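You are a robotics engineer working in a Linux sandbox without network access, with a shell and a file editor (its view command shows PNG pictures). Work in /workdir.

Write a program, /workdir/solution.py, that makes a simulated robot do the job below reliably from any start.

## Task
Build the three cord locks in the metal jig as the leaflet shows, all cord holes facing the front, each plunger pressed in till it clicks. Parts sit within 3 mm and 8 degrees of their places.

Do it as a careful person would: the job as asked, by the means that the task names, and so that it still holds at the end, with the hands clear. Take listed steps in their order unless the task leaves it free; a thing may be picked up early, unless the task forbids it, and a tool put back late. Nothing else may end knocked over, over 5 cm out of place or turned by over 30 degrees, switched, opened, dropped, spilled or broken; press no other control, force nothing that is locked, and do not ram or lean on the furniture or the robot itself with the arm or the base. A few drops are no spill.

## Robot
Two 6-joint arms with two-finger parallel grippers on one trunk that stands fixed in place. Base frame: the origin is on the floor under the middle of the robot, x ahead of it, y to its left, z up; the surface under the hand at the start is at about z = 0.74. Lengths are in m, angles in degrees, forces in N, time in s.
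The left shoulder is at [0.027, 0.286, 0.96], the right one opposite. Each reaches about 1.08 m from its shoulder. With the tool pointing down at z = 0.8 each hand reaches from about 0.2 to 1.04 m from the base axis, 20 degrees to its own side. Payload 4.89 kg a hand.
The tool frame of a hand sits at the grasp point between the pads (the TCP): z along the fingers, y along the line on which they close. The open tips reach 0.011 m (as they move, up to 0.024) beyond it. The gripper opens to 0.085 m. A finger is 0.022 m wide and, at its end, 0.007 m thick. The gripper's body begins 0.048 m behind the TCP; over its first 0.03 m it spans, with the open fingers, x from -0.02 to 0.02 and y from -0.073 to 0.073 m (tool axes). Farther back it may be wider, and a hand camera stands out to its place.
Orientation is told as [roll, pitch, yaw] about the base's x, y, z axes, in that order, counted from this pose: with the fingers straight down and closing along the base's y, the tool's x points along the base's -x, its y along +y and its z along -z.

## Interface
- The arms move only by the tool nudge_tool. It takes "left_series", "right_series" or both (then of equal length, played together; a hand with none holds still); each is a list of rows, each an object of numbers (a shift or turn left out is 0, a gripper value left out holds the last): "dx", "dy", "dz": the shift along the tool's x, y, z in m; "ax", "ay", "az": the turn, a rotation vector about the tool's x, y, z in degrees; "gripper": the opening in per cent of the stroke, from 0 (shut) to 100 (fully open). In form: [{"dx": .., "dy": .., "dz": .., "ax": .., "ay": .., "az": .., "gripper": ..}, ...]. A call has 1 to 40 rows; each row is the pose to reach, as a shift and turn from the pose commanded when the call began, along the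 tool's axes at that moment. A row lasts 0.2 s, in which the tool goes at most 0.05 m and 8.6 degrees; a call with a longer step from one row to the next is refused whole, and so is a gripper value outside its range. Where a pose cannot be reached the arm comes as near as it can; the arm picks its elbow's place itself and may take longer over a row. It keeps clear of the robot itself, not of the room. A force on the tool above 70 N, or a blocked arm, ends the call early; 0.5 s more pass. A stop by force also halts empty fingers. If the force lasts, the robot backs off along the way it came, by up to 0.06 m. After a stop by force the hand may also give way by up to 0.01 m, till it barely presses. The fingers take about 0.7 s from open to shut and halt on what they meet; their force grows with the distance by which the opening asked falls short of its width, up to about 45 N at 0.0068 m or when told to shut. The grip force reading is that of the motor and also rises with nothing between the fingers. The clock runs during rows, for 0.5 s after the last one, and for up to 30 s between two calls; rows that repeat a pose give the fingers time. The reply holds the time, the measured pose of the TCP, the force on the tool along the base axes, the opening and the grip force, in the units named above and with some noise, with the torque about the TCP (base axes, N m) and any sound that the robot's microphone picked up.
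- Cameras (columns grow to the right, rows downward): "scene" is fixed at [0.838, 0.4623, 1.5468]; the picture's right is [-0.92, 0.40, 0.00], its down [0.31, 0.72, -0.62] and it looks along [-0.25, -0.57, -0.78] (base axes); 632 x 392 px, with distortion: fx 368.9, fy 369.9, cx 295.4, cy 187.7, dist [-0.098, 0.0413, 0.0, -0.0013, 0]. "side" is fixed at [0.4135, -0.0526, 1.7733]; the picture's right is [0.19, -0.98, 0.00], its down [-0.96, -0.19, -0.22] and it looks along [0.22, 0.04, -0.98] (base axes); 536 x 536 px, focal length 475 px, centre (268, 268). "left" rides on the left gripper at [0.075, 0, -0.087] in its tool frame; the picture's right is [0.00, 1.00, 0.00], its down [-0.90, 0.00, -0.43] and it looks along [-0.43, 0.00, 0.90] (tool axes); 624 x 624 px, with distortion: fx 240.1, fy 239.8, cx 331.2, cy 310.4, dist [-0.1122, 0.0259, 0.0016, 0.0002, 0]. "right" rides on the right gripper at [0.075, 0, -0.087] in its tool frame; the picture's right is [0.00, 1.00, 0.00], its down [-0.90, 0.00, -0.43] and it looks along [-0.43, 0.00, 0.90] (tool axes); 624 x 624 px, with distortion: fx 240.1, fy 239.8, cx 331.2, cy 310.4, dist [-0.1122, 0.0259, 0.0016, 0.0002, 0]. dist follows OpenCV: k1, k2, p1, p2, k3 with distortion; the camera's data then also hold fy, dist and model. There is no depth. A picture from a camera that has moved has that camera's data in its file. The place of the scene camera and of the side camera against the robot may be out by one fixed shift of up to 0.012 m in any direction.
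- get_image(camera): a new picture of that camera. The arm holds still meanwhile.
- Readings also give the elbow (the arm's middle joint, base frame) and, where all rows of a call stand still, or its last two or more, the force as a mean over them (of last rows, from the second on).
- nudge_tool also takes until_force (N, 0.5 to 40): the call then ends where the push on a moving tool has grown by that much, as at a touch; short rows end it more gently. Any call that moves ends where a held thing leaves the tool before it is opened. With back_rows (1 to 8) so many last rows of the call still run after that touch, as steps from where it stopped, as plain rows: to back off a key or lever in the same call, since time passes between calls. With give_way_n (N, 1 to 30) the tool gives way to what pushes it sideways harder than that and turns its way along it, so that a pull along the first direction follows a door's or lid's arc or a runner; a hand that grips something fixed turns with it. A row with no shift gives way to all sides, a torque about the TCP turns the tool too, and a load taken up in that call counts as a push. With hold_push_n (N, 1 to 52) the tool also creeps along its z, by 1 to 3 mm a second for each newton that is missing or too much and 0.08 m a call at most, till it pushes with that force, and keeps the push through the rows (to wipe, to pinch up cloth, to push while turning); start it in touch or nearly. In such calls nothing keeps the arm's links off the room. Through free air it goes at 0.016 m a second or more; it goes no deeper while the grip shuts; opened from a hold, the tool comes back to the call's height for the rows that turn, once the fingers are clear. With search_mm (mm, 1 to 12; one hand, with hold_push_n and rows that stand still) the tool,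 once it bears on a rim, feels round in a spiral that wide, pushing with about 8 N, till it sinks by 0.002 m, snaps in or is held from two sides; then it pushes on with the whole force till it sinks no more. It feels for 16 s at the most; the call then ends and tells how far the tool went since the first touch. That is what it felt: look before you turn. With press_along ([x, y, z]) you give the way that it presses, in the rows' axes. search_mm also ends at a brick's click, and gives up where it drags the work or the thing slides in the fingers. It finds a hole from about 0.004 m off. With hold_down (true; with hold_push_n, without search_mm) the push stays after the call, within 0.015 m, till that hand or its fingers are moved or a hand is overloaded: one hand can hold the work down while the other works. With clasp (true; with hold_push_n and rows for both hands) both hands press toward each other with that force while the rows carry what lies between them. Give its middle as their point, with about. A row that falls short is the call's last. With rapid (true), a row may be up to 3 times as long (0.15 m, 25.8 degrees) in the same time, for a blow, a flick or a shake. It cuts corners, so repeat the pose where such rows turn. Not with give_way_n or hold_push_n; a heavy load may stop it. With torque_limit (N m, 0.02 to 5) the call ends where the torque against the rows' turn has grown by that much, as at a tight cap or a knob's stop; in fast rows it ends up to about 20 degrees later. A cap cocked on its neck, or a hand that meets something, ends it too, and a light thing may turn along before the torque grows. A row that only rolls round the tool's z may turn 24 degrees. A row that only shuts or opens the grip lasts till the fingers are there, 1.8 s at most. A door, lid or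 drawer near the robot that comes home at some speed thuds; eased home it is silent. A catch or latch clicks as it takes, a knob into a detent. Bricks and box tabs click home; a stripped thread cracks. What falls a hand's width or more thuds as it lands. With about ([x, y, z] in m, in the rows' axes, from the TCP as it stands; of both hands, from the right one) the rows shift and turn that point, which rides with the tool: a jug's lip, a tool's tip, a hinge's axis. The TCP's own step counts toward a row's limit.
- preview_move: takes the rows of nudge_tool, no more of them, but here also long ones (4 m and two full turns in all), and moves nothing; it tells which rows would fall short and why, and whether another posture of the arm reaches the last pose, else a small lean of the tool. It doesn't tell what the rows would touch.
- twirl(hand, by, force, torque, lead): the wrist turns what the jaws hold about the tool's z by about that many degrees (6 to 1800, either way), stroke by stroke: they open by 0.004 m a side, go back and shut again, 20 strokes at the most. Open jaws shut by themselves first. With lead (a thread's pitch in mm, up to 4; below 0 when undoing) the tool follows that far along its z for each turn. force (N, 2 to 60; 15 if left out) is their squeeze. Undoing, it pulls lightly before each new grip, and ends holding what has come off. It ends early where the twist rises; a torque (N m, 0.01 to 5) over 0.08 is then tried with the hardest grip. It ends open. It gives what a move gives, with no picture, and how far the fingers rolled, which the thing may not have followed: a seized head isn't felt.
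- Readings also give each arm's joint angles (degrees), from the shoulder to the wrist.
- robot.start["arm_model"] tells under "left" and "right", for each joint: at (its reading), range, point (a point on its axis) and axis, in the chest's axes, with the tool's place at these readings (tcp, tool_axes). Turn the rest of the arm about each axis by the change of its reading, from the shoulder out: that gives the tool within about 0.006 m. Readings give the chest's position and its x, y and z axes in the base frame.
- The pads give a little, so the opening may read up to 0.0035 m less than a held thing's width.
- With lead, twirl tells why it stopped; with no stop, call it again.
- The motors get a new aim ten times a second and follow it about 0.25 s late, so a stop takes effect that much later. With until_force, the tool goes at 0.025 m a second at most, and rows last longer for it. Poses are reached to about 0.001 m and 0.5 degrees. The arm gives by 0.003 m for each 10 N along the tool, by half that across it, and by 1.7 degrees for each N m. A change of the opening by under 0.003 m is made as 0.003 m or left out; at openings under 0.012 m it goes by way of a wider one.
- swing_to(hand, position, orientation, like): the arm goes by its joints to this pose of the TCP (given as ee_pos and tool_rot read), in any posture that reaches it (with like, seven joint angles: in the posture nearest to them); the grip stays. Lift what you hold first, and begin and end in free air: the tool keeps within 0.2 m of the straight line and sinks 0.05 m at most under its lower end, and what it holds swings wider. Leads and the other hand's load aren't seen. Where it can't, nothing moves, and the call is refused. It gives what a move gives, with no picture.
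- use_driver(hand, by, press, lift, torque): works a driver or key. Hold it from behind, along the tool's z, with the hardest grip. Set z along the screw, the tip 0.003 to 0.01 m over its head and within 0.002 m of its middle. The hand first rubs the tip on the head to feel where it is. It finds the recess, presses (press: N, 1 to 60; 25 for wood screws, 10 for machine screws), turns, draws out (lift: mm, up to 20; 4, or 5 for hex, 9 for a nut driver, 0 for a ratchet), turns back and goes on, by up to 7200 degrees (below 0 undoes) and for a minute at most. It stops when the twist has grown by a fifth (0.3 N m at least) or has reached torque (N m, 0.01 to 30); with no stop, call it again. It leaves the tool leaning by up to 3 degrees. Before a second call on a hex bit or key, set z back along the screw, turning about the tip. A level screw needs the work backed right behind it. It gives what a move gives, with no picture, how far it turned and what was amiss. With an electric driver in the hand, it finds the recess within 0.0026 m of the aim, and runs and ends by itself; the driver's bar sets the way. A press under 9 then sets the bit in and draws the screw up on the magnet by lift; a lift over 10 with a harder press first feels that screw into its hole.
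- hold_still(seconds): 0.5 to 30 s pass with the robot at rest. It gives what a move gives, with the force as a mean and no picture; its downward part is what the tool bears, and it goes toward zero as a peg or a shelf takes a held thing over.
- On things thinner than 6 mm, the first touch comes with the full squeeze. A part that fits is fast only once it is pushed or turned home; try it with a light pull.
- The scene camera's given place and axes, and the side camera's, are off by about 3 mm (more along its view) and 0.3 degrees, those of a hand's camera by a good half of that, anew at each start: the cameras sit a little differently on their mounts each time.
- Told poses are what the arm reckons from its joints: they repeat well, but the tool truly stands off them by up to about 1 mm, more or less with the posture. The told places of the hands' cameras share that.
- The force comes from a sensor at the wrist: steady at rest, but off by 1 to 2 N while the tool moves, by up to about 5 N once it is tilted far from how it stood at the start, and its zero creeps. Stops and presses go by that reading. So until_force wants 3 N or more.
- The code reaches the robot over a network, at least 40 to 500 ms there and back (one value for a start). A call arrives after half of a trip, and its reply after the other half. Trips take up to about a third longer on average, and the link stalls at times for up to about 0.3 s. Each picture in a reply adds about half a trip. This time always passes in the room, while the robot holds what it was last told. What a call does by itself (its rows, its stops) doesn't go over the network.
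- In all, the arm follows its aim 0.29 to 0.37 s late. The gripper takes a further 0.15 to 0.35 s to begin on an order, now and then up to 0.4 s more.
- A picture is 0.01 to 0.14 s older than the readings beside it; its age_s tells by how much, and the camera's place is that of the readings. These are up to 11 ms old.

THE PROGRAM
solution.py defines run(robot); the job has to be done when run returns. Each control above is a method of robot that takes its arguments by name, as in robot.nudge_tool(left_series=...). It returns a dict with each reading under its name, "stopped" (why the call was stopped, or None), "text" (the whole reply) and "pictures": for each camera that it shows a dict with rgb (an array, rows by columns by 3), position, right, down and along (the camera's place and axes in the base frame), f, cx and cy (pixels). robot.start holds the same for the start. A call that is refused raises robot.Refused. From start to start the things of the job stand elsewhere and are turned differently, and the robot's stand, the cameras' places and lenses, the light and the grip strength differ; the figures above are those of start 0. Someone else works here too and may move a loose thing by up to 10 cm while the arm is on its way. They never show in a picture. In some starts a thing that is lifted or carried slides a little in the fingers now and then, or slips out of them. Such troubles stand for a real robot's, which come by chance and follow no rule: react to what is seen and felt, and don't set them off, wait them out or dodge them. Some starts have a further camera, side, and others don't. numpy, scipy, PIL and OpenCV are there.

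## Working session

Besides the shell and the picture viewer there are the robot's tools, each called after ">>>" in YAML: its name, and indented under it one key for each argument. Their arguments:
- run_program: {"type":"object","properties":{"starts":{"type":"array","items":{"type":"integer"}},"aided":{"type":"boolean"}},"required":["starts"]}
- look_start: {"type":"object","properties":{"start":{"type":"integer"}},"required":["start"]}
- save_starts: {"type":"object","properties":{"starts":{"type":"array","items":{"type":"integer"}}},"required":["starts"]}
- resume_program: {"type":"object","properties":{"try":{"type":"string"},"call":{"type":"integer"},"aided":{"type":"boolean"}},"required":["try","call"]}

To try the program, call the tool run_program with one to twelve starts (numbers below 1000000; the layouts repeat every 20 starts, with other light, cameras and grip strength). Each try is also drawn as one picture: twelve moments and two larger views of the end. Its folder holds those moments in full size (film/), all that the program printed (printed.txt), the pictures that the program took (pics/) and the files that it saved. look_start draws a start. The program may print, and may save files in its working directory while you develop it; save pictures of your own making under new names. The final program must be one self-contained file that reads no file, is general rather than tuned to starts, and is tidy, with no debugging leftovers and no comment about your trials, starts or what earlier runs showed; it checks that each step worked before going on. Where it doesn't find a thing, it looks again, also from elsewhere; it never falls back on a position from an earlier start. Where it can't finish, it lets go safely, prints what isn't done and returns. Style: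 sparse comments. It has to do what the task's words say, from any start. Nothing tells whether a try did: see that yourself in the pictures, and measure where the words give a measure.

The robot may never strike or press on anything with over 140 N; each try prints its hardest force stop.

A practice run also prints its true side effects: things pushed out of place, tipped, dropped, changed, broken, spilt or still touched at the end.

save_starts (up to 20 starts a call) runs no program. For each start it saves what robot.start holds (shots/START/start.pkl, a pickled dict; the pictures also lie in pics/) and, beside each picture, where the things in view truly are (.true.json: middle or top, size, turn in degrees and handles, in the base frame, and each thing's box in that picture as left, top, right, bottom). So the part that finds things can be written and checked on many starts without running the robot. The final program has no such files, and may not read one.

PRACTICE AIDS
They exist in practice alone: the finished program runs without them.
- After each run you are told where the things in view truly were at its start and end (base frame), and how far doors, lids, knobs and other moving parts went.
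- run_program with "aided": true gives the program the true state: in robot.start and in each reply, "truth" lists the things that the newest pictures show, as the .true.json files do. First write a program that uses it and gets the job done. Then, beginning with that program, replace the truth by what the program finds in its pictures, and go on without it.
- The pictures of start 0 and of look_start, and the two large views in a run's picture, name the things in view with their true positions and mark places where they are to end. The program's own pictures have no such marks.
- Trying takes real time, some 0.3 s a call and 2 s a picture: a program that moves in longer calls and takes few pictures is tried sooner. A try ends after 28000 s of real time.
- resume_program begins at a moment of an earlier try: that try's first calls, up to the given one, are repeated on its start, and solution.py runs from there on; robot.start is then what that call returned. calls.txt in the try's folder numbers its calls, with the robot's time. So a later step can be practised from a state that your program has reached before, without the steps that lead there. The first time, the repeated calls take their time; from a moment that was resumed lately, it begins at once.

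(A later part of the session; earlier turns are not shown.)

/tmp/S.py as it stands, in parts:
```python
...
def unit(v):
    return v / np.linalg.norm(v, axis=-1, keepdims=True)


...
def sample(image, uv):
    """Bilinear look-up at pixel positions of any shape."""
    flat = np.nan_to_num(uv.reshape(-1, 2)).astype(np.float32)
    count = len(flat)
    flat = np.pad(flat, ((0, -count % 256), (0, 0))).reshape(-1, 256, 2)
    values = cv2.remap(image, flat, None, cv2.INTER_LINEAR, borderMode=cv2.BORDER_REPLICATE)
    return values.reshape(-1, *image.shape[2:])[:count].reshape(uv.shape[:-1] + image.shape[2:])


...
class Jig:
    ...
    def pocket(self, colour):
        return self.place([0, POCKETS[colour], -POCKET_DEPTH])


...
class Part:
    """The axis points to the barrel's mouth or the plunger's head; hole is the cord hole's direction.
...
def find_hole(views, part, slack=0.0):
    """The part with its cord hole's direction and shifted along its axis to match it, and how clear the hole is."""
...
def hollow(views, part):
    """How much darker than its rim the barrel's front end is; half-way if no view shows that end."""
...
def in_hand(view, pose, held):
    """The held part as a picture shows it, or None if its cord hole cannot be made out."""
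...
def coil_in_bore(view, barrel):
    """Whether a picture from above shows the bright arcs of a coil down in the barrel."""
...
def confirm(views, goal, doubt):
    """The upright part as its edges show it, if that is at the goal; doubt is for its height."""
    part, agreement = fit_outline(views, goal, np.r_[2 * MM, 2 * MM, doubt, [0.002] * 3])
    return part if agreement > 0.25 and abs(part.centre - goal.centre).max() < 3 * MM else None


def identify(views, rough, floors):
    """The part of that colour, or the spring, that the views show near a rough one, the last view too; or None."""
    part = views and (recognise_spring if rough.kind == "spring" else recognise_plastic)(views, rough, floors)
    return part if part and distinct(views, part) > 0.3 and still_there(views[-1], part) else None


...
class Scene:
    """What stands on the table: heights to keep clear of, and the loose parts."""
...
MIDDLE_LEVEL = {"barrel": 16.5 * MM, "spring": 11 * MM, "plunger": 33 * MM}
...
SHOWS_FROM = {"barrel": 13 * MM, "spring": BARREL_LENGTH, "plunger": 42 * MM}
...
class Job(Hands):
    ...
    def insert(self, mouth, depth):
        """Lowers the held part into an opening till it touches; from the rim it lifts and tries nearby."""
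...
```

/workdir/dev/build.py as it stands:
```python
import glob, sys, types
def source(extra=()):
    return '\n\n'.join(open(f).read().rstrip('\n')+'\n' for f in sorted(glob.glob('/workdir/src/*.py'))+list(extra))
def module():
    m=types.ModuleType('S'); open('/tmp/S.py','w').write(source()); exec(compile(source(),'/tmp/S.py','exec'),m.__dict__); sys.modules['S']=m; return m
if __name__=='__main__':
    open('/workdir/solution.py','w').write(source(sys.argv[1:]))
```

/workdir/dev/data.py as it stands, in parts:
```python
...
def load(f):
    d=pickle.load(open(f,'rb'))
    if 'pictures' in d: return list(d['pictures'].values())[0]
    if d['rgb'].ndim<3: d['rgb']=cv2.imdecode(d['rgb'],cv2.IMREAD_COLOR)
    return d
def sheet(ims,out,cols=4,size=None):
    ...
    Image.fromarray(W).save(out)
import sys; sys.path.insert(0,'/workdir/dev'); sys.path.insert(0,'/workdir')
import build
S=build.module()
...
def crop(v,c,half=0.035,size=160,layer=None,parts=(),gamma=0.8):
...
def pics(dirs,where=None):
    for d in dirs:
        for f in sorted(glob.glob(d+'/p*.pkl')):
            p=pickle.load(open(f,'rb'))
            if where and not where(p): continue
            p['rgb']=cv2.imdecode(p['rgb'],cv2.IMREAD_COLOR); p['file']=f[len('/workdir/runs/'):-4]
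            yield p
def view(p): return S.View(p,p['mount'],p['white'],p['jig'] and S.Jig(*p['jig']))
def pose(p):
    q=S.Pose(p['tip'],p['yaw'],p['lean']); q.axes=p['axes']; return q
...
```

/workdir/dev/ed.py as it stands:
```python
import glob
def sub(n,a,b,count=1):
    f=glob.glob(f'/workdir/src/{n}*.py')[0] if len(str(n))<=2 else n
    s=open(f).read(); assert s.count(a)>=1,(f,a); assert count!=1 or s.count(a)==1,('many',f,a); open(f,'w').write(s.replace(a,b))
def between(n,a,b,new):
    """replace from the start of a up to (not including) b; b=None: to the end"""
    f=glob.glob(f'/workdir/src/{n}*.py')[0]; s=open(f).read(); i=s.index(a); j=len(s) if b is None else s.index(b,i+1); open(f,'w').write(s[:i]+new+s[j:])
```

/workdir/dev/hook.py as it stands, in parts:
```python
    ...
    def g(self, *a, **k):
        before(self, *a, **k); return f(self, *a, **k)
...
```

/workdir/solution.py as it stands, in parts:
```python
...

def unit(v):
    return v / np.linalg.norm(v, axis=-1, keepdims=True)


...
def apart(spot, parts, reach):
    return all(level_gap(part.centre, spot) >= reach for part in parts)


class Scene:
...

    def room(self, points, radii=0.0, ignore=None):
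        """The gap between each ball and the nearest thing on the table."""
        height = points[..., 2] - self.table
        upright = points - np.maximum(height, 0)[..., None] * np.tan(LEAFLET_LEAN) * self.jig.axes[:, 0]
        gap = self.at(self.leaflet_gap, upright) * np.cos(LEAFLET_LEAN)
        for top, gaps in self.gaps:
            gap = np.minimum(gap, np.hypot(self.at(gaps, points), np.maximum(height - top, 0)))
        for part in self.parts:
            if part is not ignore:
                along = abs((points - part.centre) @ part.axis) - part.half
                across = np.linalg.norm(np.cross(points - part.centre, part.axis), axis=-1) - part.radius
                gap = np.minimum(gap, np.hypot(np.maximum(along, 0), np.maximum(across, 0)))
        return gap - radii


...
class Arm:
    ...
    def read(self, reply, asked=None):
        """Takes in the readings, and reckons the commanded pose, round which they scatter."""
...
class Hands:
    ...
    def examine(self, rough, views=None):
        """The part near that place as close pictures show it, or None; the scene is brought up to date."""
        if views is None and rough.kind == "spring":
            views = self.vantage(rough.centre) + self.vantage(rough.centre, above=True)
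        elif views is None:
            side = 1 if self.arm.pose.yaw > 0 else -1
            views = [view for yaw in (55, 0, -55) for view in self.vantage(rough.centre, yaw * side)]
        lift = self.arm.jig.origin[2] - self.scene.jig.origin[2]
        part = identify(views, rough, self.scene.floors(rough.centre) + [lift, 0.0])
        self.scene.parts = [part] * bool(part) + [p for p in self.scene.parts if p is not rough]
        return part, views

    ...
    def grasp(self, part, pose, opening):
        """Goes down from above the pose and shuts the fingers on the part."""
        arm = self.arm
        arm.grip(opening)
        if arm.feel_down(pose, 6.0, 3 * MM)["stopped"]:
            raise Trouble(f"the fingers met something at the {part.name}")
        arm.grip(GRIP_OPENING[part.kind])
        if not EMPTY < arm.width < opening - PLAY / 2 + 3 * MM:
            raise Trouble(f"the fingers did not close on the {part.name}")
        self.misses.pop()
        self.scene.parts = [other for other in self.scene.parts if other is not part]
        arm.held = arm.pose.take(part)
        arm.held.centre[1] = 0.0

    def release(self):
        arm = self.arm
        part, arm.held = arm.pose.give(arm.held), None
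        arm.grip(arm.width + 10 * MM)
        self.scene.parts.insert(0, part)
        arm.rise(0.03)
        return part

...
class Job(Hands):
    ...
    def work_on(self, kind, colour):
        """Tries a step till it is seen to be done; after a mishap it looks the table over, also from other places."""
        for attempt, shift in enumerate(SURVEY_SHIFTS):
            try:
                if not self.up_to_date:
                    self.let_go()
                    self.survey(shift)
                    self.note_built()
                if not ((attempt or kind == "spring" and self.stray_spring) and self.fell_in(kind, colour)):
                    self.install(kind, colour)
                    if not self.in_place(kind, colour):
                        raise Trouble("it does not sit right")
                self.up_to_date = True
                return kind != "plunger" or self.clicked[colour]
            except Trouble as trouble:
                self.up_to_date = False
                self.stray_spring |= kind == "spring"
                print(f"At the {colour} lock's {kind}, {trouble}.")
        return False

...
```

```bash
cd /workdir && export OMP_NUM_THREADS=1 OPENBLAS_NUM_THREADS=1; python - <<'EOF'
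import sys; sys.path.insert(0,'/workdir/dev')
from ed import *
sub(10,'(0, -count % 256)','(0, 256 - count % 256)')
EOF
cat > dev/t_fuzz.py <<'EOF'
import sys; sys.path.insert(0,'/workdir/dev')
from data import *
import traceback,time,warnings
MM=1e-3; g=np.random.default_rng(int(sys.argv[1])); t0=time.time(); seen={}; n=0
warnings.simplefilter('error')
files=glob.glob('/workdir/runs/02*/p*.pkl')+glob.glob('/workdir/runs/018*/p*.pkl')
while time.time()-t0<float(sys.argv[2]):
    f=files[g.integers(len(files))]; k=int(f[-7:-4]); P=[]
    for j in range(k,k+g.integers(1,4)):
        try: P.append(load(f[:-7]+'%03d.pkl'%j))
        except FileNotFoundError: pass
    P=[p for p in P if p['jig']]
    if not P: continue
    vs=[view(p) for p in P]; jig=vs[0].jig; col=g.choice(list(S.POCKETS)); kind=g.choice(list(S.SHAPES)); T=jig.origin[2]-0.016
    seat=jig.pocket(col) if g.random()<0.5 else np.r_[P[0]['tip'][:2]+g.normal(0,g.choice([0.02,0.08]),2),jig.origin[2]-0.011]
    built=lambda k:S.Part(k,col,seat+S.MIDDLE_LEVEL[k]*S.UP,brim=seat[2]+S.SHOWS_FROM[k])
    fl=np.array([[(0,0)],[(0,0),(0.012,0),(0.012,0.004)],[(0.016,0),(0.016,0.011)]][g.integers(3)],float)+[T,0]
    held=S.Part(kind,col,g.normal(0,0.004,3),S.unit(np.r_[g.normal(0,0.1,2),-1]),None if kind=='spring' else np.array([1.,0,0]))
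    for name,fn in dict(c1=lambda:S.confirm(vs,built('barrel'),3*MM),c2=lambda:S.confirm(vs,built('plunger'),3*MM),coil=lambda:S.coil_in_bore(vs[-1],built('barrel')),
        hol=lambda:S.hollow(vs,built('barrel')),hole=lambda:S.find_hole(vs[:1],built('barrel'),1*MM),ident=lambda:S.identify(vs,S.Part(kind,col,seat+0.01*S.UP),fl),hand=lambda:S.in_hand(vs[0],pose(P[0]),held)).items():
        n+=1
        try: fn()
        except Exception as e:
            tb=[x for x in traceback.extract_tb(e.__traceback__) if x.filename=='/tmp/S.py']; key=(name,type(e).__name__,str(e)[:50],tuple('%s:%d'%(x.name,x.lineno) for x in tb[-3:]))
            seen[key]=seen.get(key,0)+1
print(n)
for k,v in seen.items(): print(v,k)
EOF
python dev/t_fuzz.py 1 240; grep -n "IDENT\|slipped\|grip<grasp" runs/021_start157/log.txt | awk -F: '$1>255' | cut -c1-170 | head -24
```

```text
2996
268:IDENT p116 red plunger -> ('red plunger', array([ 791.5, -196.8,  761.7]), 0, -178)
270:IDENT p117 red plunger -> ('red plunger', array([ 791.5, -196.8,  761.7]), 0, -178)
272: 815.1 p117 r grip<grasp<pick<fetch rows3 held=None tip [ 791.3 -196.5  796.5] yaw 2.4 lean -0.0 err [-0.1  0.2 -0. ] w 35.3 F [-0.3  0.  -0.2]   
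274: 820.7 p117 r grip<grasp<pick<fetch rows3 held=None tip [ 791.5 -196.8  766.4] yaw 2.4 lean -0.0 err [ 0.   0.  -0.2] w 19.8 F [-0.3 -0.3  0.6]   
301:IDENT p134 red plunger -> ('red plunger', array([ 792. , -216.9,  760.2]), 82, False)
303:IDENT p135 red plunger -> ('red plunger', array([ 791.9, -216.8,  760.3]), 82, False)
305: 932.1 p135 r grip<grasp<pick<stand_up rows3 held=None tip [ 792.3 -223.   794.1] yaw -87.9 lean 0.2 err [ 0.1 -0.2 -0.1] w 36.1 F [-0.2 -0.4  0.2]   
307: 937.7 p135 r grip<grasp<pick<stand_up rows3 held=None tip [ 792.9 -223.   770.8] yaw -87.9 lean -0.3 err [ 0.9 -0.1  6.6] w 0.0 F [-0.2 -0.9 10.9]   
330:IDENT p152 red plunger -> ('red plunger', array([ 787.3, -210.2,  760. ]), 82, False)
332:IDENT p153 red plunger -> ('red plunger', array([ 787.4, -210.3,  760. ]), 82, False)
334:1048.3 p153 r grip<grasp<pick<stand_up rows3 held=None tip [ 787.4 -215.7  793.5] yaw -87.8 lean -0.1 err [-0.2  0.4 -0.2] w 35.7 F [ 0.  -0.5  0.3]   
336:1053.7 p153 r grip<grasp<pick<stand_up rows3 held=None tip [ 787.4 -216.3  763.9] yaw -87.8 lean -0.1 err [-0.2 -0.  -0.1] w 18.2 F [-0.1 -0.6  0.5]   
345:IDENT p156 red plunger -> ('red plunger', array([ 564.9, -169.4,  748.1]), 82, False)
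347:IDENT p157 red plunger -> ('red plunger', array([ 564.8, -169.4,  748.1]), 82, False)
349:1091.0 p157 r grip<grasp<pick<stand_up rows3 held=None tip [ 568.  -171.5  780.4] yaw -31.3 lean -48.0 err [-0.2  0.   0.2] w 35.3 F [ 0.1 -1.7  2.5]   
351:1096.5 p157 r grip<grasp<pick<stand_up rows3 held=None tip [ 568.6 -171.2  750.1] yaw -31.8 lean -48.0 err [0.2 0.2 0. ] w 19.4 F [ 0.2 -1.8  3.1]   
360:IDENT p160 red plunger -> ('red plunger', array([ 563.4, -169.1,  753.9]), 0, 95)
362:IDENT p161 red plunger -> ('red plunger', array([ 563.4, -169.2,  753.9]), 0, 95)
364:1133.1 p161 r grip<grasp<pick<fetch rows3 held=None tip [ 563.3 -168.7  788.6] yaw -85.4 lean -0.0 err [-0.1  0.3 -0.1] w 35.3 F [ 0.1 -0.2  0.4]   
366:1138.5 p161 r grip<grasp<pick<fetch rows3 held=None tip [ 563.5 -169.3  759.1] yaw -85.4 lean -0.0 err [ 0.  -0.1  0.2] w 19.8 F [ 0.3 -0.6  0.8]   
385:IDENT p167 black plunger -> ('black plunger', array([ 671.8, -200.7,  761.2]), 0, -178)
387:IDENT p168 black plunger -> ('black plunger', array([ 671.8, -200.6,  761.2]), 0, -178)
389:1200.8 p168 r grip<grasp<pick<fetch rows3 held=None tip [ 671.5 -200.6  796. ] yaw 2.0 lean -0.1 err [-0.2 -0.  -0.2] w 35.3 F [-0.2 -0.2  0.1]   
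391:1206.4 p168 r grip<grasp<pick<fetch rows3 held=None tip [ 672.1 -200.5  766. ] yaw 2.5 lean 0.4 err [ 0.2  0.1 -0.1] w 19.8 F [ 0.  -0.6  0.4]   Exception ignored in: <_io.FileIO name='/workdir/runs/021_start157/p034.pkl' mode='rb' closefd=True>
Traceback (most recent call last):
  File "/workdir/dev/data.py", line 4, in load
    d=pickle.load(open(f,'rb'))
ResourceWarning: unclosed file <_io.BufferedReader name='/workdir/runs/021_start157/p034.pkl'>
Exception ignored in: <_io.FileIO name='/workdir/runs/021_start157/p035.pkl' mode='rb' closefd=True>
Traceback (most recent call last):
  File "/workdir/dev/data.py", line 4, in load
    d=pickle.load(open(f,'rb'))
ResourceWarning: unclosed file <_io.BufferedReader name='/workdir/runs/021_start157/p035.pkl'>
Exception ignored in: <_io.FileIO name='/workdir/runs/018_start146/p085.pkl' mode='rb' closefd=True>
Traceback (most recent call last):
  File "/workdir/dev/data.py", line 4, in load
    d=pickle.load(open(f,'rb'))
ResourceWarning: unclosed file <_io.BufferedReader name='/workdir/runs/018_start146/p085.pkl'>
Exception ignored in: <_io.FileIO name='/workdir/runs/020_start151/p044.pkl' mode='rb' closefd=True>
Traceback (most recent call last):
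  File "/workdir/dev/data.py", line 4, in load
    d=pickle.load(open(f,'rb'))
ResourceWarning: unclosed file <_io.BufferedReader name='/workdir/runs/020_start151/p044.pkl'>
Exception ignored in: <_io.FileIO name='/workdir/runs/018_start147/p153.pkl' mode='rb' closefd=True>
Traceback (most recent call last):
  File "/workdir/dev/data.py", line 4, in load
    d=pickle.load(open(f,'rb'))
ResourceWarning: unclosed file <_io.BufferedReader name='/workdir/runs/018_start147/p153.pkl'>
Exception ignored in: <_io.FileIO name='/workdir/runs/020_start153/p067.pkl' mode='rb' closefd=True>
Traceback (most recent call last):
  File "/workdir/dev/data.py", line 4, in load
    d=pickle.load(open(f,'rb'))
ResourceWarning: unclosed file <_io.BufferedReader name='/workdir/runs/020_start153/p067.pkl'>
Exception ignored in: <_io.FileIO name='/workdir/runs/021_start158/p099.pkl' mode='rb' closefd=True>
Traceback (most recent call last):
  File "/workdir/dev/data.py", line 4, in load
    d=pickle.load(open(f,'rb'))
ResourceWarning: unclosed file <_io.BufferedReader name='/workdir/runs/021_start158/p099.pkl'>
Exception ignored in: <_io.FileIO name='/workdir/runs/021_start158/p100.pkl' mode='rb' closefd=True>
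Traceback (most recent call last):
  File "/workdir/dev/data.py", line 4, in load
    d=pickle.load(open(f,'rb'))
ResourceWarning: unclosed file <_io.BufferedReader name='/workdir/runs/021_start158/p100.pkl'>
Exception ignored in: <_io.FileIO name='/workdir/runs/021_start158/p101.pkl' mode='rb' closefd=True>
Traceback (most recent call last):
  File "/workdir/dev/data.py", line 4, in load
    d=pickle.load(open(f,'rb'))
ResourceWarning: unclosed file <_io.BufferedReader name='/workdir/runs/021_start158/p101.pkl'>
Exception ignored in: <_io.FileIO name='/workdir/runs/018_start144/p090.pkl' mode='rb' closefd=True>
Traceback (most recent call last):
  File "/workdir/dev/data.py", line 4, in load
    d=pickle.load(open(f,'rb'))
ResourceWarning: unclosed file <_io.BufferedReader name='/workdir/runs/018_start144/p090.pkl'>
Exception ignored in: <_io.FileIO name='/workdir/runs/018_start147/p139.pkl' mode='rb' closefd=True>
Traceback (most recent call last):
  File "/workdir/dev/data.py", line 4, in load
    d=pickle.load(open(f,'rb'))
ResourceWarning: unclosed file <_io.BufferedReader name='/workdir/runs/018_start147/p139.pkl'>
Exception ignored in: <_io.FileIO name='/workdir/runs/018_start147/p140.pkl' mode='rb' closefd=True>
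Traceback (most recent call last):
  File "/workdir/dev/data.py", line 4, in load
    d=pickle.load(open(f,'rb'))
ResourceWarning: unclosed file <_io.BufferedReader name='/workdir/runs/018_start147/p140.pkl'>
Exception ignored in: <_io.FileIO name='/workdir/runs/018_start146/p024.pkl' mode='rb' closefd=True>
Traceback (most recent call last):
  File "/workdir/dev/data.py", line 4, in load
    d=pickle.load(open(f,'rb'))
ResourceWarning: unclosed file <_io.BufferedReader name='/workdir/runs/018_start146/p024.pkl'>
Exception ignored in: <_io.FileIO name='/workdir/runs/018_start146/p025.pkl' mode='rb' closefd=True>
Traceback (most recent call last):
  File "/workdir/dev/data.py", line 4, in load
    d=pickle.load(open(f,'rb'))
ResourceWarning: unclosed file <_io.BufferedReader name='/workdir/runs/018_start146/p025.pkl'>
Exception ignored in: <_io.FileIO name='/workdir/runs/018_start146/p026.pkl' mode='rb' closefd=True>
Traceback (most recent call last):
  File "/workdir/dev/data.py", line 4, in load
    d=pickle.load(open(f,'rb'))
ResourceWarning: unclosed file <_io.BufferedReader name='/workdir/runs/018_start146/p026.pkl'>
Exception ignored in: <_io.FileIO name='/workdir/runs/018_start147/p001.pkl' mode='rb' closefd=True>
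Traceback (most recent call last):
  File "/workdir/dev/data.py", line 4, in load
    d=pickle.load(open(f,'rb'))
ResourceWarning: unclosed file <_io.BufferedReader name='/workdir/runs/018_start147/p001.pkl'>
Exception ignored in: <_io.FileIO name='/workdir/runs/021_start158/p069.pkl' mode='rb' closefd=True>
Traceback (most recent call last):
  File "/workdir/dev/data.py", line 4, in load
    d=pickle.load(open(f,'rb'))
ResourceWarning: unclosed file <_io.BufferedReader name='/workdir/runs/021_start158/p069.pkl'>
Exception ignored in: <_io.FileIO name='/workdir/runs/021_start158/p070.pkl' mode='rb' closefd=True>
Traceback (most recent call last):
  File "/workdir/dev/data.py", line 4, in load
    d=pickle.load(open(f,'rb'))
ResourceWarning: unclosed file <_io.BufferedReader name='/workdir/runs/021_start158/p070.pkl'>
Exception ignored in: <_io.FileIO name='/workdir/runs/021_start158/p071.pkl' mode='rb' closefd=True>
Traceback (most recent call last):
  File "/workdir/dev/data.py", line 4, in load
    d=pickle.load(open(f,'rb'))
ResourceWarning: unclosed file <_io.BufferedReader name='/workdir/runs/021_start158/p071.pkl'>
Exception ignored in: <_io.FileIO name='/workdir/runs/021_start158/p010.pkl' mode='rb' closefd=True>
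Traceback (most recent call last):
  File "/workdir/dev/data.py", line 4, in load
    d=pickle.load(open(f,'rb'))
ResourceWarning: unclosed file <_io.BufferedReader name='/workdir/runs/021_start158/p010.pkl'>
Exception ignored in: <_io.FileIO name='/workdir/runs/018_start147/p008.pkl' mode='rb' closefd=True>
Traceback (most recent call last):
  File "/workdir/dev/data.py", line 4, in load
    d=pickle.load(open(f,'rb'))
ResourceWarning: unclosed file <_io.BufferedReader name='/workdir/runs/018_start147/p008.pkl'>
Exception ignored in: <_io.FileIO name='/workdir/runs/018_start147/p009.pkl' mode='rb' closefd=True>
Traceback (most recent call last):
  File "/workdir/dev/data.py", line 4, in load
    d=pickle.load(open(f,'rb'))
ResourceWarning: unclosed file <_io.BufferedReader name='/workdir/runs/018_start147/p009.pkl'>
Exception ignored in: <_io.FileIO name='/workdir/runs/018_start145/p118.pkl' mode='rb' closefd=True>
Traceback (most recent call last):
  File "/workdir/dev/data.py", line 4, in load
    d=pickle.load(open(f,'rb'))
ResourceWarning: unclosed file <_io.BufferedReader name='/workdir/runs/018_start145/p118.pkl'>
Exception ignored in: <_io.FileIO name='/workdir/runs/020_start154/p023.pkl' mode='rb' closefd=True>
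Traceback (most recent call last):
  File "/workdir/dev/data.py", line 4, in load
    d=pickle.load(open(f,'rb'))
ResourceWarning: unclosed file <_io.BufferedReader name='/workdir/runs/020_start154/p023.pkl'>
Exception ignored in: <_io.FileIO name='/workdir/runs/020_start154/p024.pkl' mode='rb' closefd=True>
Traceback (most recent call last):
  File "/workdir/dev/data.py", line 4, in load
    d=pickle.load(open(f,'rb'))
ResourceWarning: unclosed file <_io.BufferedReader name='/workdir/runs/020_start154/p024.pkl'>
Exception ignored in: <_io.FileIO name='/workdir/runs/020_start154/p025.pkl' mode='rb' closefd=True>
Traceback (most recent call last):
  File "/workdir/dev/data.py", line 4, in load
    d=pickle.load(open(f,'rb'))
ResourceWarning: unclosed file <_io.BufferedReader name='/workdir/runs/020_start154/p025.pkl'>
Exception ignored in: <_io.FileIO name='/workdir/runs/021_start157/p097.pkl' mode='rb' closefd=True>
Traceback (most recent call last):
  File "/workdir/dev/data.py", line 4, in load
    d=pickle.load(open(f,'rb'))
ResourceWarning: unclosed file <_io.BufferedReader name='/workdir/runs/021_start157/p097.pkl'>
Exception ignored in: <_io.FileIO name='/workdir/runs/021_start157/p098.pkl' mode='rb' closefd=True>
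Traceback (most recent call last):
  File "/workdir/dev/data.py", line 4, in load
    d=pickle.load(open(f,'rb'))
ResourceWarning: unclosed file <_io.BufferedReader name='/workdir/runs/021_start157/p098.pkl'>
Exception ignored in: <_io.FileIO name='/workdir/runs/018_start146/p087.pkl' mode='rb' closefd=True>
Traceback (most recent call last):
  File "/workdir/dev/data.py", line 4, in load
    d=pickle.load(open(f,'rb'))
ResourceWarning: unclosed file <_io.BufferedReader name='/workdir/runs/018_start146/p087.pkl'>
Exception ignored in: <_io.FileIO name='/workdir/runs/018_start146/p088.pkl' mode='rb' closefd=True>
Traceback (most recent call last):
  File "/workdir/dev/data.py", line 4, in load
    d=pickle.load(open(f,'rb'))
ResourceWarning: unclosed file <_io.BufferedReader name='/workdir/runs/018_start146/p088.pkl'>
Exception ignored in: <_io.FileIO name='/workdir/runs/020_start154/p005.pkl' mode='rb' closefd=True>
Traceback (most recent call last):
  File "/workdir/dev/data.py", line 4, in load
    d=pickle.load(open(f,'rb'))
ResourceWarning: unclosed file <_io.BufferedReader name='/workdir/runs/020_start154/p005.pkl'>
Exception ignored in: <_io.FileIO name='/workdir/runs/021_start159/p168.pkl' mode='rb' closefd=True>
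Traceback (most recent call last):
  File "/workdir/dev/data.py", line 4, in load
    d=pickle.load(open(f,'rb'))
ResourceWarning: unclosed file <_io.BufferedReader name='/workdir/runs/021_start159/p168.pkl'>
Exception ignored in: <_io.FileIO name='/workdir/runs/018_start144/p155.pkl' mode='rb' closefd=True>
Traceback (most recent call last):
  File "/workdir/dev/data.py", line 4, in load
    d=pickle.load(open(f,'rb'))
ResourceWarning: unclosed file <_io.BufferedReader name='/workdir/runs/018_start144/p155.pkl'>
Exception ignored in: <_io.FileIO name='/workdir/runs/021_start157/p095.pkl' mode='rb' closefd=True>
Traceback (most recent call last):
  File "/workdir/dev/data.py", line 4, in load
    d=pickle.load(open(f,'rb'))
ResourceWarning: unclosed file <_io.BufferedReader name='/workdir/runs/021_start157/p095.pkl'>
Exception ignored in: <_io.FileIO name='/workdir/runs/021_start157/p096.pkl' mode='rb' closefd=True>
Traceback (most recent call last):
  File "/workdir/dev/data.py", line 4, in load
    d=pickle.load(open(f,'rb'))
ResourceWarning: unclosed file <_io.BufferedReader name='/workdir/runs/021_start157/p096.pkl'>
Exception ignored in: <_io.FileIO name='/workdir/runs/021_start157/p097.pkl' mode='rb' closefd=True>
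Traceback (most recent call last):
  File "/workdir/dev/data.py", line 4, in load
    d=pickle.load(open(f,'rb'))
ResourceWarning: unclosed file <_io.BufferedReader name='/workdir/runs/021_start157/p097.pkl'>
Exception ignored in: <_io.FileIO name='/workdir/runs/018_start144/p112.pkl' mode='rb' closefd=True>
Traceback (most recent call last):
  File "/workdir/dev/data.py", line 4, in load
    d=pickle.load(open(f,'rb'))
ResourceWarning: unclosed file <_io.BufferedReader name='/workdir/runs/018_start144/p112.pkl'>
Exception ignored in: <_io.FileIO name='/workdir/runs/018_start144/p113.pkl' mode='rb' closefd=True>
Traceback (most recent call last):
  File "/workdir/dev/data.py", line 4, in load
    d=pickle.load(open(f,'rb'))
ResourceWarning: unclosed file <_io.BufferedReader name='/workdir/runs/018_start144/p113.pkl'>
Exception ignored in: <_io.FileIO name='/workdir/runs/020_start153/p072.pkl' mode='rb' closefd=True>
Traceback (most recent call last):
  File "/workdir/dev/data.py", line 4, in load
    d=pickle.load(open(f,'rb'))
ResourceWarning: unclosed file <_io.BufferedReader name='/workdir/runs/020_start153/p072.pkl'>
Exception ignored in: <_io.FileIO name='/workdir/runs/020_start153/p073.pkl' mode='rb' closefd=True>
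Traceback (most recent call last):
  File "/workdir/dev/data.py", line 4, in load
    d=pickle.load(open(f,'rb'))
ResourceWarning: unclosed file <_io.BufferedReader name='/workdir/runs/020_start153/p073.pkl'>
Exception ignored in: <_io.FileIO name='/workdir/runs/021_start159/p089.pkl' mode='rb' closefd=True>
Traceback (most recent call last):
  File "/workdir/dev/data.py", line 4, in load
    d=pickle.load(open(f,'rb'))
ResourceWarning: unclosed file <_io.BufferedReader name='/workdir/runs/021_start159/p089.pkl'>
Exception ignored in: <_io.FileIO name='/workdir/runs/021_start159/p090.pkl' mode='rb' closefd=True>
Traceback (most recent call last):
  File "/workdir/dev/data.py", line 4, in load
    d=pickle.load(open(f,'rb'))
ResourceWarning: unclosed file <_io.BufferedReader name='/workdir/runs/021_start159/p090.pkl'>
Exception ignored in: <_io.FileIO name='/workdir/runs/021_start156/p158.pkl' mode='rb' closefd=True>
Traceback (most recent call last):
  File "/workdir/dev/data.py", line 4, in load
    d=pickle.load(open(f,'rb'))
ResourceWarning: unclosed file <_io.BufferedReader name='/workdir/runs/021_start156/p158.pkl'>
Exception ignored in: <_io.FileIO name='/workdir/runs/021_start156/p159.pkl' mode='rb' closefd=True>
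Traceback (most recent call last):
  File "/workdir/dev/data.py", line 4, in load
    d=pickle.load(open(f,'rb'))
< truncated lines 220-4402 >
...ceback (most recent call last):
  File "/workdir/dev/data.py", line 4, in load
    d=pickle.load(open(f,'rb'))
ResourceWarning: unclosed file <_io.BufferedReader name='/workdir/runs/018_start146/p024.pkl'>
Exception ignored in: <_io.FileIO name='/workdir/runs/018_start146/p025.pkl' mode='rb' closefd=True>
Traceback (most recent call last):
  File "/workdir/dev/data.py", line 4, in load
    d=pickle.load(open(f,'rb'))
ResourceWarning: unclosed file <_io.BufferedReader name='/workdir/runs/018_start146/p025.pkl'>
Exception ignored in: <_io.FileIO name='/workdir/runs/021_start156/p124.pkl' mode='rb' closefd=True>
Traceback (most recent call last):
  File "/workdir/dev/data.py", line 4, in load
    d=pickle.load(open(f,'rb'))
ResourceWarning: unclosed file <_io.BufferedReader name='/workdir/runs/021_start156/p124.pkl'>
Exception ignored in: <_io.FileIO name='/workdir/runs/021_start159/p053.pkl' mode='rb' closefd=True>
Traceback (most recent call last):
  File "/workdir/dev/data.py", line 4, in load
    d=pickle.load(open(f,'rb'))
ResourceWarning: unclosed file <_io.BufferedReader name='/workdir/runs/021_start159/p053.pkl'>
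Exception ignored in: <_io.FileIO name='/workdir/runs/021_start159/p054.pkl' mode='rb' closefd=True>
Traceback (most recent call last):
  File "/workdir/dev/data.py", line 4, in load
    d=pickle.load(open(f,'rb'))
ResourceWarning: unclosed file <_io.BufferedReader name='/workdir/runs/021_start159/p054.pkl'>
Exception ignored in: <_io.FileIO name='/workdir/runs/021_start159/p055.pkl' mode='rb' closefd=True>
Traceback (most recent call last):
  File "/workdir/dev/data.py", line 4, in load
    d=pickle.load(open(f,'rb'))
ResourceWarning: unclosed file <_io.BufferedReader name='/workdir/runs/021_start159/p055.pkl'>
Exception ignored in: <_io.FileIO name='/workdir/runs/021_start156/p158.pkl' mode='rb' closefd=True>
Traceback (most recent call last):
  File "/workdir/dev/data.py", line 4, in load
    d=pickle.load(open(f,'rb'))
ResourceWarning: unclosed file <_io.BufferedReader name='/workdir/runs/021_start156/p158.pkl'>
Exception ignored in: <_io.FileIO name='/workdir/runs/021_start156/p159.pkl' mode='rb' closefd=True>
Traceback (most recent call last):
  File "/workdir/dev/data.py", line 4, in load
    d=pickle.load(open(f,'rb'))
ResourceWarning: unclosed file <_io.BufferedReader name='/workdir/runs/021_start156/p159.pkl'>
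Exception ignored in: <_io.FileIO name='/workdir/runs/021_start156/p160.pkl' mode='rb' closefd=True>
Traceback (most recent call last):
  File "/workdir/dev/data.py", line 4, in load
    d=pickle.load(open(f,'rb'))
ResourceWarning: unclosed file <_io.BufferedReader name='/workdir/runs/021_start156/p160.pkl'>
Exception ignored in: <_io.FileIO name='/workdir/runs/018_start144/p061.pkl' mode='rb' closefd=True>
Traceback (most recent call last):
  File "/workdir/dev/data.py", line 4, in load
    d=pickle.load(open(f,'rb'))
ResourceWarning: unclosed file <_io.BufferedReader name='/workdir/runs/018_start144/p061.pkl'>
Exception ignored in: <_io.FileIO name='/workdir/runs/018_start144/p062.pkl' mode='rb' closefd=True>
Traceback (most recent call last):
  File "/workdir/dev/data.py", line 4, in load
    d=pickle.load(open(f,'rb'))
ResourceWarning: unclosed file <_io.BufferedReader name='/workdir/runs/018_start144/p062.pkl'>
Exception ignored in: <_io.FileIO name='/workdir/runs/020_start154/p005.pkl' mode='rb' closefd=True>
Traceback (most recent call last):
  File "/workdir/dev/data.py", line 4, in load
    d=pickle.load(open(f,'rb'))
ResourceWarning: unclosed file <_io.BufferedReader name='/workdir/runs/020_start154/p005.pkl'>
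Exception ignored in: <_io.FileIO name='/workdir/runs/018_start147/p054.pkl' mode='rb' closefd=True>
Traceback (most recent call last):
  File "/workdir/dev/data.py", line 4, in load
    d=pickle.load(open(f,'rb'))
ResourceWarning: unclosed file <_io.BufferedReader name='/workdir/runs/018_start147/p054.pkl'>
Exception ignored in: <_io.FileIO name='/workdir/runs/021_start158/p031.pkl' mode='rb' closefd=True>
Traceback (most recent call last):
  File "/workdir/dev/data.py", line 4, in load
    d=pickle.load(open(f,'rb'))
ResourceWarning: unclosed file <_io.BufferedReader name='/workdir/runs/021_start158/p031.pkl'>
Exception ignored in: <_io.FileIO name='/workdir/runs/021_start158/p032.pkl' mode='rb' closefd=True>
Traceback (most recent call last):
  File "/workdir/dev/data.py", line 4, in load
    d=pickle.load(open(f,'rb'))
ResourceWarning: unclosed file <_io.BufferedReader name='/workdir/runs/021_start158/p032.pkl'>
Exception ignored in: <_io.FileIO name='/workdir/runs/021_start158/p033.pkl' mode='rb' closefd=True>
Traceback (most recent call last):
  File "/workdir/dev/data.py", line 4, in load
    d=pickle.load(open(f,'rb'))
ResourceWarning: unclosed file <_io.BufferedReader name='/workdir/runs/021_start158/p033.pkl'>
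Exception ignored in: <_io.FileIO name='/workdir/runs/018_start145/p144.pkl' mode='rb' closefd=True>
Traceback (most recent call last):
  File "/workdir/dev/data.py", line 4, in load
    d=pickle.load(open(f,'rb'))
ResourceWarning: unclosed file <_io.BufferedReader name='/workdir/runs/018_start145/p144.pkl'>
Exception ignored in: <_io.FileIO name='/workdir/runs/018_start145/p145.pkl' mode='rb' closefd=True>
Traceback (most recent call last):
  File "/workdir/dev/data.py", line 4, in load
    d=pickle.load(open(f,'rb'))
ResourceWarning: unclosed file <_io.BufferedReader name='/workdir/runs/018_start145/p145.pkl'>
Exception ignored in: <_io.FileIO name='/workdir/runs/021_start156/p080.pkl' mode='rb' closefd=True>
Traceback (most recent call last):
  File "/workdir/dev/data.py", line 4, in load
    d=pickle.load(open(f,'rb'))
ResourceWarning: unclosed file <_io.BufferedReader name='/workdir/runs/021_start156/p080.pkl'>
Exception ignored in: <_io.FileIO name='/workdir/runs/018_start145/p158.pkl' mode='rb' closefd=True>
Traceback (most recent call last):
  File "/workdir/dev/data.py", line 4, in load
    d=pickle.load(open(f,'rb'))
ResourceWarning: unclosed file <_io.BufferedReader name='/workdir/runs/018_start145/p158.pkl'>
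Exception ignored in: <_io.FileIO name='/workdir/runs/018_start145/p159.pkl' mode='rb' closefd=True>
Traceback (most recent call last):
  File "/workdir/dev/data.py", line 4, in load
    d=pickle.load(open(f,'rb'))
ResourceWarning: unclosed file <_io.BufferedReader name='/workdir/runs/018_start145/p159.pkl'>
Exception ignored in: <_io.FileIO name='/workdir/runs/018_start145/p160.pkl' mode='rb' closefd=True>
Traceback (most recent call last):
  File "/workdir/dev/data.py", line 4, in load
    d=pickle.load(open(f,'rb'))
ResourceWarning: unclosed file <_io.BufferedReader name='/workdir/runs/018_start145/p160.pkl'>
Exception ignored in: <_io.FileIO name='/workdir/runs/021_start156/p150.pkl' mode='rb' closefd=True>
Traceback (most recent call last):
  File "/workdir/dev/data.py", line 4, in load
    d=pickle.load(open(f,'rb'))
ResourceWarning: unclosed file <_io.BufferedReader name='/workdir/runs/021_start156/p150.pkl'>
Exception ignored in: <_io.FileIO name='/workdir/runs/021_start156/p151.pkl' mode='rb' closefd=True>
Traceback (most recent call last):
  File "/workdir/dev/data.py", line 4, in load
    d=pickle.load(open(f,'rb'))
ResourceWarning: unclosed file <_io.BufferedReader name='/workdir/runs/021_start156/p151.pkl'>
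Exception ignored in: <_io.FileIO name='/workdir/runs/021_start157/p101.pkl' mode='rb' closefd=True>
Traceback (most recent call last):
  File "/workdir/dev/data.py", line 4, in load
    d=pickle.load(open(f,'rb'))
ResourceWarning: unclosed file <_io.BufferedReader name='/workdir/runs/021_start157/p101.pkl'>
Exception ignored in: <_io.FileIO name='/workdir/runs/021_start156/p100.pkl' mode='rb' closefd=True>
Traceback (most recent call last):
  File "/workdir/dev/data.py", line 4, in load
    d=pickle.load(open(f,'rb'))
ResourceWarning: unclosed file <_io.BufferedReader name='/workdir/runs/021_start156/p100.pkl'>
Exception ignored in: <_io.FileIO name='/workdir/runs/021_start156/p101.pkl' mode='rb' closefd=True>
Traceback (most recent call last):
  File "/workdir/dev/data.py", line 4, in load
    d=pickle.load(open(f,'rb'))
ResourceWarning: unclosed file <_io.BufferedReader name='/workdir/runs/021_start156/p101.pkl'>
Exception ignored in: <_io.FileIO name='/workdir/runs/018_start146/p172.pkl' mode='rb' closefd=True>
Traceback (most recent call last):
  File "/workdir/dev/data.py", line 4, in load
    d=pickle.load(open(f,'rb'))
ResourceWarning: unclosed file <_io.BufferedReader name='/workdir/runs/018_start146/p172.pkl'>
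Exception ignored in: <_io.FileIO name='/workdir/runs/018_start146/p173.pkl' mode='rb' closefd=True>
Traceback (most recent call last):
  File "/workdir/dev/data.py", line 4, in load
    d=pickle.load(open(f,'rb'))
ResourceWarning: unclosed file <_io.BufferedReader name='/workdir/runs/018_start146/p173.pkl'>
Exception ignored in: <_io.FileIO name='/workdir/runs/018_start146/p174.pkl' mode='rb' closefd=True>
Traceback (most recent call last):
  File "/workdir/dev/data.py", line 4, in load
    d=pickle.load(open(f,'rb'))
ResourceWarning: unclosed file <_io.BufferedReader name='/workdir/runs/018_start146/p174.pkl'>
Exception ignored in: <_io.FileIO name='/workdir/runs/021_start158/p063.pkl' mode='rb' closefd=True>
Traceback (most recent call last):
  File "/workdir/dev/data.py", line 4, in load
    d=pickle.load(open(f,'rb'))
ResourceWarning: unclosed file <_io.BufferedReader name='/workdir/runs/021_start158/p063.pkl'>
Exception ignored in: <_io.FileIO name='/workdir/runs/021_start158/p064.pkl' mode='rb' closefd=True>
Traceback (most recent call last):
  File "/workdir/dev/data.py", line 4, in load
    d=pickle.load(open(f,'rb'))
ResourceWarning: unclosed file <_io.BufferedReader name='/workdir/runs/021_start158/p064.pkl'>
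Exception ignored in: <_io.FileIO name='/workdir/runs/018_start146/p080.pkl' mode='rb' closefd=True>
Traceback (most recent call last):
  File "/workdir/dev/data.py", line 4, in load
    d=pickle.load(open(f,'rb'))
ResourceWarning: unclosed file <_io.BufferedReader name='/workdir/runs/018_start146/p080.pkl'>
Exception ignored in: <_io.FileIO name='/workdir/runs/018_start146/p081.pkl' mode='rb' closefd=True>
Traceback (most recent call last):
  File "/workdir/dev/data.py", line 4, in load
    d=pickle.load(open(f,'rb'))
ResourceWarning: unclosed file <_io.BufferedReader name='/workdir/runs/018_start146/p081.pkl'>
Exception ignored in: <_io.FileIO name='/workdir/runs/018_start146/p082.pkl' mode='rb' closefd=True>
Traceback (most recent call last):
  File "/workdir/dev/data.py", line 4, in load
    d=pickle.load(open(f,'rb'))
ResourceWarning: unclosed file <_io.BufferedReader name='/workdir/runs/018_start146/p082.pkl'>
Exception ignored in: <_io.FileIO name='/workdir/runs/018_start145/p165.pkl' mode='rb' closefd=True>
Traceback (most recent call last):
  File "/workdir/dev/data.py", line 4, in load
    d=pickle.load(open(f,'rb'))
ResourceWarning: unclosed file <_io.BufferedReader name='/workdir/runs/018_start145/p165.pkl'>
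Exception ignored in: <_io.FileIO name='/workdir/runs/018_start145/p166.pkl' mode='rb' closefd=True>
Traceback (most recent call last):
  File "/workdir/dev/data.py", line 4, in load
    d=pickle.load(open(f,'rb'))
ResourceWarning: unclosed file <_io.BufferedReader name='/workdir/runs/018_start145/p166.pkl'>
Exception ignored in: <_io.FileIO name='/workdir/runs/018_start145/p167.pkl' mode='rb' closefd=True>
Traceback (most recent call last):
  File "/workdir/dev/data.py", line 4, in load
    d=pickle.load(open(f,'rb'))
ResourceWarning: unclosed file <_io.BufferedReader name='/workdir/runs/018_start145/p167.pkl'>
Exception ignored in: <_io.FileIO name='/workdir/runs/020_start154/p015.pkl' mode='rb' closefd=True>
Traceback (most recent call last):
  File "/workdir/dev/data.py", line 4, in load
    d=pickle.load(open(f,'rb'))
ResourceWarning: unclosed file <_io.BufferedReader name='/workdir/runs/020_start154/p015.pkl'>
Exception ignored in: <_io.FileIO name='/workdir/runs/021_start159/p136.pkl' mode='rb' closefd=True>
Traceback (most recent call last):
  File "/workdir/dev/data.py", line 4, in load
    d=pickle.load(open(f,'rb'))
ResourceWarning: unclosed file <_io.BufferedReader name='/workdir/runs/021_start159/p136.pkl'>
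Exception ignored in: <_io.FileIO name='/workdir/runs/018_start147/p105.pkl' mode='rb' closefd=True>
Traceback (most recent call last):
  File "/workdir/dev/data.py", line 4, in load
    d=pickle.load(open(f,'rb'))
ResourceWarning: unclosed file <_io.BufferedReader name='/workdir/runs/018_start147/p105.pkl'>
Exception ignored in: <_io.FileIO name='/workdir/runs/020_start151/p079.pkl' mode='rb' closefd=True>
Traceback (most recent call last):
  File "/workdir/dev/data.py", line 4, in load
    d=pickle.load(open(f,'rb'))
ResourceWarning: unclosed file <_io.BufferedReader name='/workdir/runs/020_start151/p079.pkl'>
Exception ignored in: <_io.FileIO name='/workdir/runs/021_start158/p020.pkl' mode='rb' closefd=True>
Traceback (most recent call last):
  File "/workdir/dev/data.py", line 4, in load
    d=pickle.load(open(f,'rb'))
ResourceWarning: unclosed file <_io.BufferedReader name='/workdir/runs/021_start158/p020.pkl'>
Exception ignored in: <_io.FileIO name='/workdir/runs/021_start158/p021.pkl' mode='rb' closefd=True>
Traceback (most recent call last):
  File "/workdir/dev/data.py", line 4, in load
    d=pickle.load(open(f,'rb'))
ResourceWarning: unclosed file <_io.BufferedReader name='/workdir/runs/021_start158/p021.pkl'>
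```

```bash
cd /workdir && export OMP_NUM_THREADS=1 OPENBLAS_NUM_THREADS=1; sed -i "s/warnings.simplefilter('error')/warnings.simplefilter('error',RuntimeWarning)/" dev/t_fuzz.py; cat > /tmp/a.py <<'EOF'
import sys; sys.path.insert(0,'/workdir/dev')
from data import *
MM=1e-3
d='/workdir/runs/021_start157'
P=list(pics([d],lambda p:'survey' in p['where']))
n=[int(p['file'][-3:]) for p in P]
V=[view(p) for p in P if 118<=int(p['file'][-3:])<=131]
jig=V[-1].jig
sc=S.Scene(V,jig)
c=np.array([0.792,-0.2168,0.7603])
print([(p.name,np.round(p.centre*1e3)) for p in sc.parts])
im=np.dstack([(g<1e-4)*200 for h,g in sc.gaps]).astype('u1')
ij=np.int32((c-sc.grid[0,0])[:2]/S.CELL); w=50
m=im[ij[0]-w:ij[0]+w,ij[1]-w:ij[1]+w].copy(); m[w,w]=255
p=next(pics([d],lambda q:False),None)
q=load(d+'/p135.pkl'); q2=load(d+'/p133.pkl')
sheet([cv2.resize(m[::-1,::-1],(400,400),interpolation=0),crop(view(q),c,0.1,400),crop(view(q2),c,0.1,400)],'v/show.png',3)
EOF
python /tmp/a.py 2>&1 | tail -5
```

```text
[('red barrel', array([746., 130., 762.])), ('red plunger', array([ 792., -217.,  761.])), ('red plunger', array([ 800., -233.,  749.])), ('black barrel', array([745.,  70., 762.])), ('black plunger', array([ 672., -200.,  763.])), ('teal plunger', array([ 732., -198.,  763.])), ('teal barrel', array([746.,  10., 762.]))]
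```

View /workdir/v/show.png

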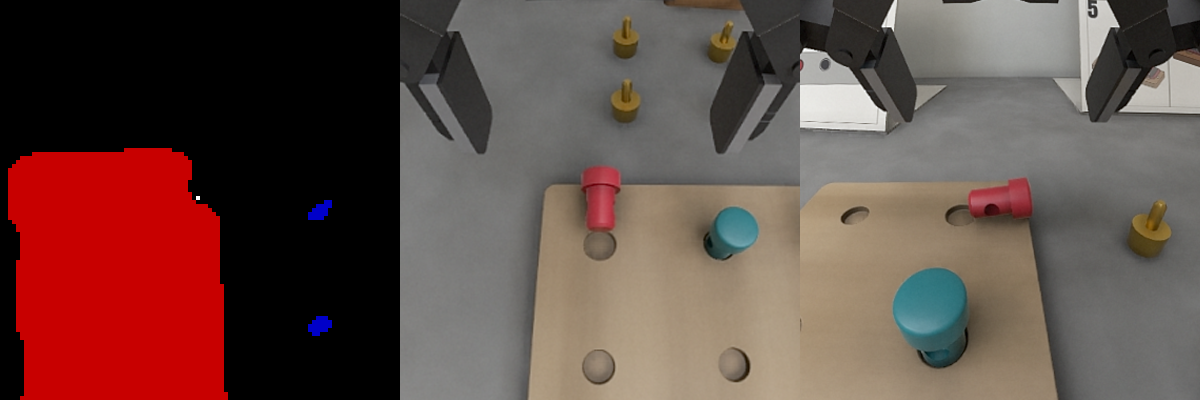

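```bash
cd /workdir && python - <<'EOF'
import sys; sys.path.insert(0,'/workdir/dev')
from ed import *
sub(50,'''    def room(self, points, radii=0.0, ignore=None):
''','''    def remove(self, part):
        self.parts = [other for other in self.parts if other is not part]

    def add(self, part):
        """Enters a part whose place is known; other sightings of it nearby are dropped."""
        reach = 0.008 if part.kind == "spring" else 0.03
        self.parts = [part] + [p for p in self.parts if p.name != part.name or apart(part.centre, [p], reach)]

    def room(self, points, radii=0.0, ignore=None):
''')
sub(70,'''        self.scene.parts = [part] * bool(part) + [p for p in self.scene.parts if p is not rough]
''','''        self.scene.remove(rough)
        if part:
            self.scene.add(part)
''')
sub(70,'self.scene.parts = [other for other in self.scene.parts if other is not part]','self.scene.remove(part)')
sub(70,'self.scene.parts.insert(0, part)','self.scene.add(part)')
sub(10,'''def unit(v):
''','''# A picture that cannot be worked out is dealt with like any other trouble.
MISHAPS = (Trouble, ValueError, cv2.error)


def unit(v):
''')
sub(80,'except Trouble as trouble:','except MISHAPS as trouble:',3)
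EOF
python dev/build.py dev/hook.py dev/fault3.py && python -c "import ast;ast.parse(open('solution.py').read())"; awk 'length>120{print FILENAME": "FNR": "length}' src/*.py; grep -h "press_again" runs/021_start15[67]/log.txt | cut -c1-175 | head -12;  grep -h "press_again" runs/021*/log.txt | grep -c snap
```

```text
1022.9 p169 r grip<press_again<install rows3 held=None tip [697.3 -39.9 813.5] yaw 0.9 lean -0.0 err [ 0.   0.1 -0.4] w 0.0 F [-0.5 -0.3 -0.1]   
1024.1 p169 r follow<press_again<install rows2 held=None tip [696.7 -40.4 803.2] yaw 0.9 lean -0.0 err [-0.2 -0.4 -0.2] w 0.0 F [-0.1 -0.6  0.4]   
1029.8 p169 r feel_down<_feel2<press_again<install rows36 held=None tip [698.1 -39.6 793.6] yaw 0.9 lean 0.3 err [ 1.2  0.4 25.2] w 0.0 F [-0.5 -1.   2.7] {'until_force': 25.0
1030.9 p169 r follow<rise<press_again<install rows2 held=None tip [697.2 -40.2 817.5] yaw 0.9 lean 0.4 err [-1.  -0.6 -1.1] w 0.0 F [-0.2 -0.1  0. ]   
1160.3 p162 r grip<press_again<install rows3 held=None tip [745.2 129.9 813.3] yaw -0.5 lean -0.0 err [-0.1  0.1 -0.5] w 0.0 F [ 0.1 -0.5 -0.4]   
1161.8 p162 r follow<press_again<install rows2 held=None tip [744.3 129.5 803.2] yaw -0.5 lean -0.0 err [-0.4 -0.7  0.7] w 0.0 F [-0.2 -0.4  0.8]   
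1168.2 p162 r feel_down<_feel2<press_again<install rows37 held=None tip [745.6 130.8 793.2] yaw -0.5 lean 0.1 err [ 0.9  0.6 25.7] w 0.0 F [-0.5 -0.5  3.3] {'until_force': 25.
1169.7 p162 r follow<rise<press_again<install rows2 held=None tip [744.9 130.2 817.2] yaw -0.5 lean 0.1 err [-0.7 -0.6 -1. ] w 0.0 F [ 0.2 -0.3 -0.3]   
1427.3 p195 r grip<press_again<install rows3 held=None tip [744.9  69.5 813. ] yaw 0.5 lean 0.2 err [-0.1  0.4 -0.3] w 0.0 F [-0.7 -0.6  0. ]   
1428.8 p195 r follow<press_again<install rows2 held=None tip [744.4  69.5 802. ] yaw 0.5 lean -0.4 err [-0.4 -0.2 -0.5] w 0.0 F [-0.8 -0.3  0.6]   
1435.0 p195 r feel_down<_feel2<press_again<install rows36 held=None tip [745.5  70.3 793.1] yaw 0.5 lean 0.2 err [ 0.6  0.7 25.6] w 0.0 F [-0.4 -0.3  3.2] {'until_force': 25.0
1436.5 p195 r follow<rise<press_again<install rows2 held=None tip [744.7  70.  817. ] yaw 0.5 lean -0.1 err [-0.8 -0.4 -1.1] w 0.0 F [-0.9 -0.5  0.1]   
6
```

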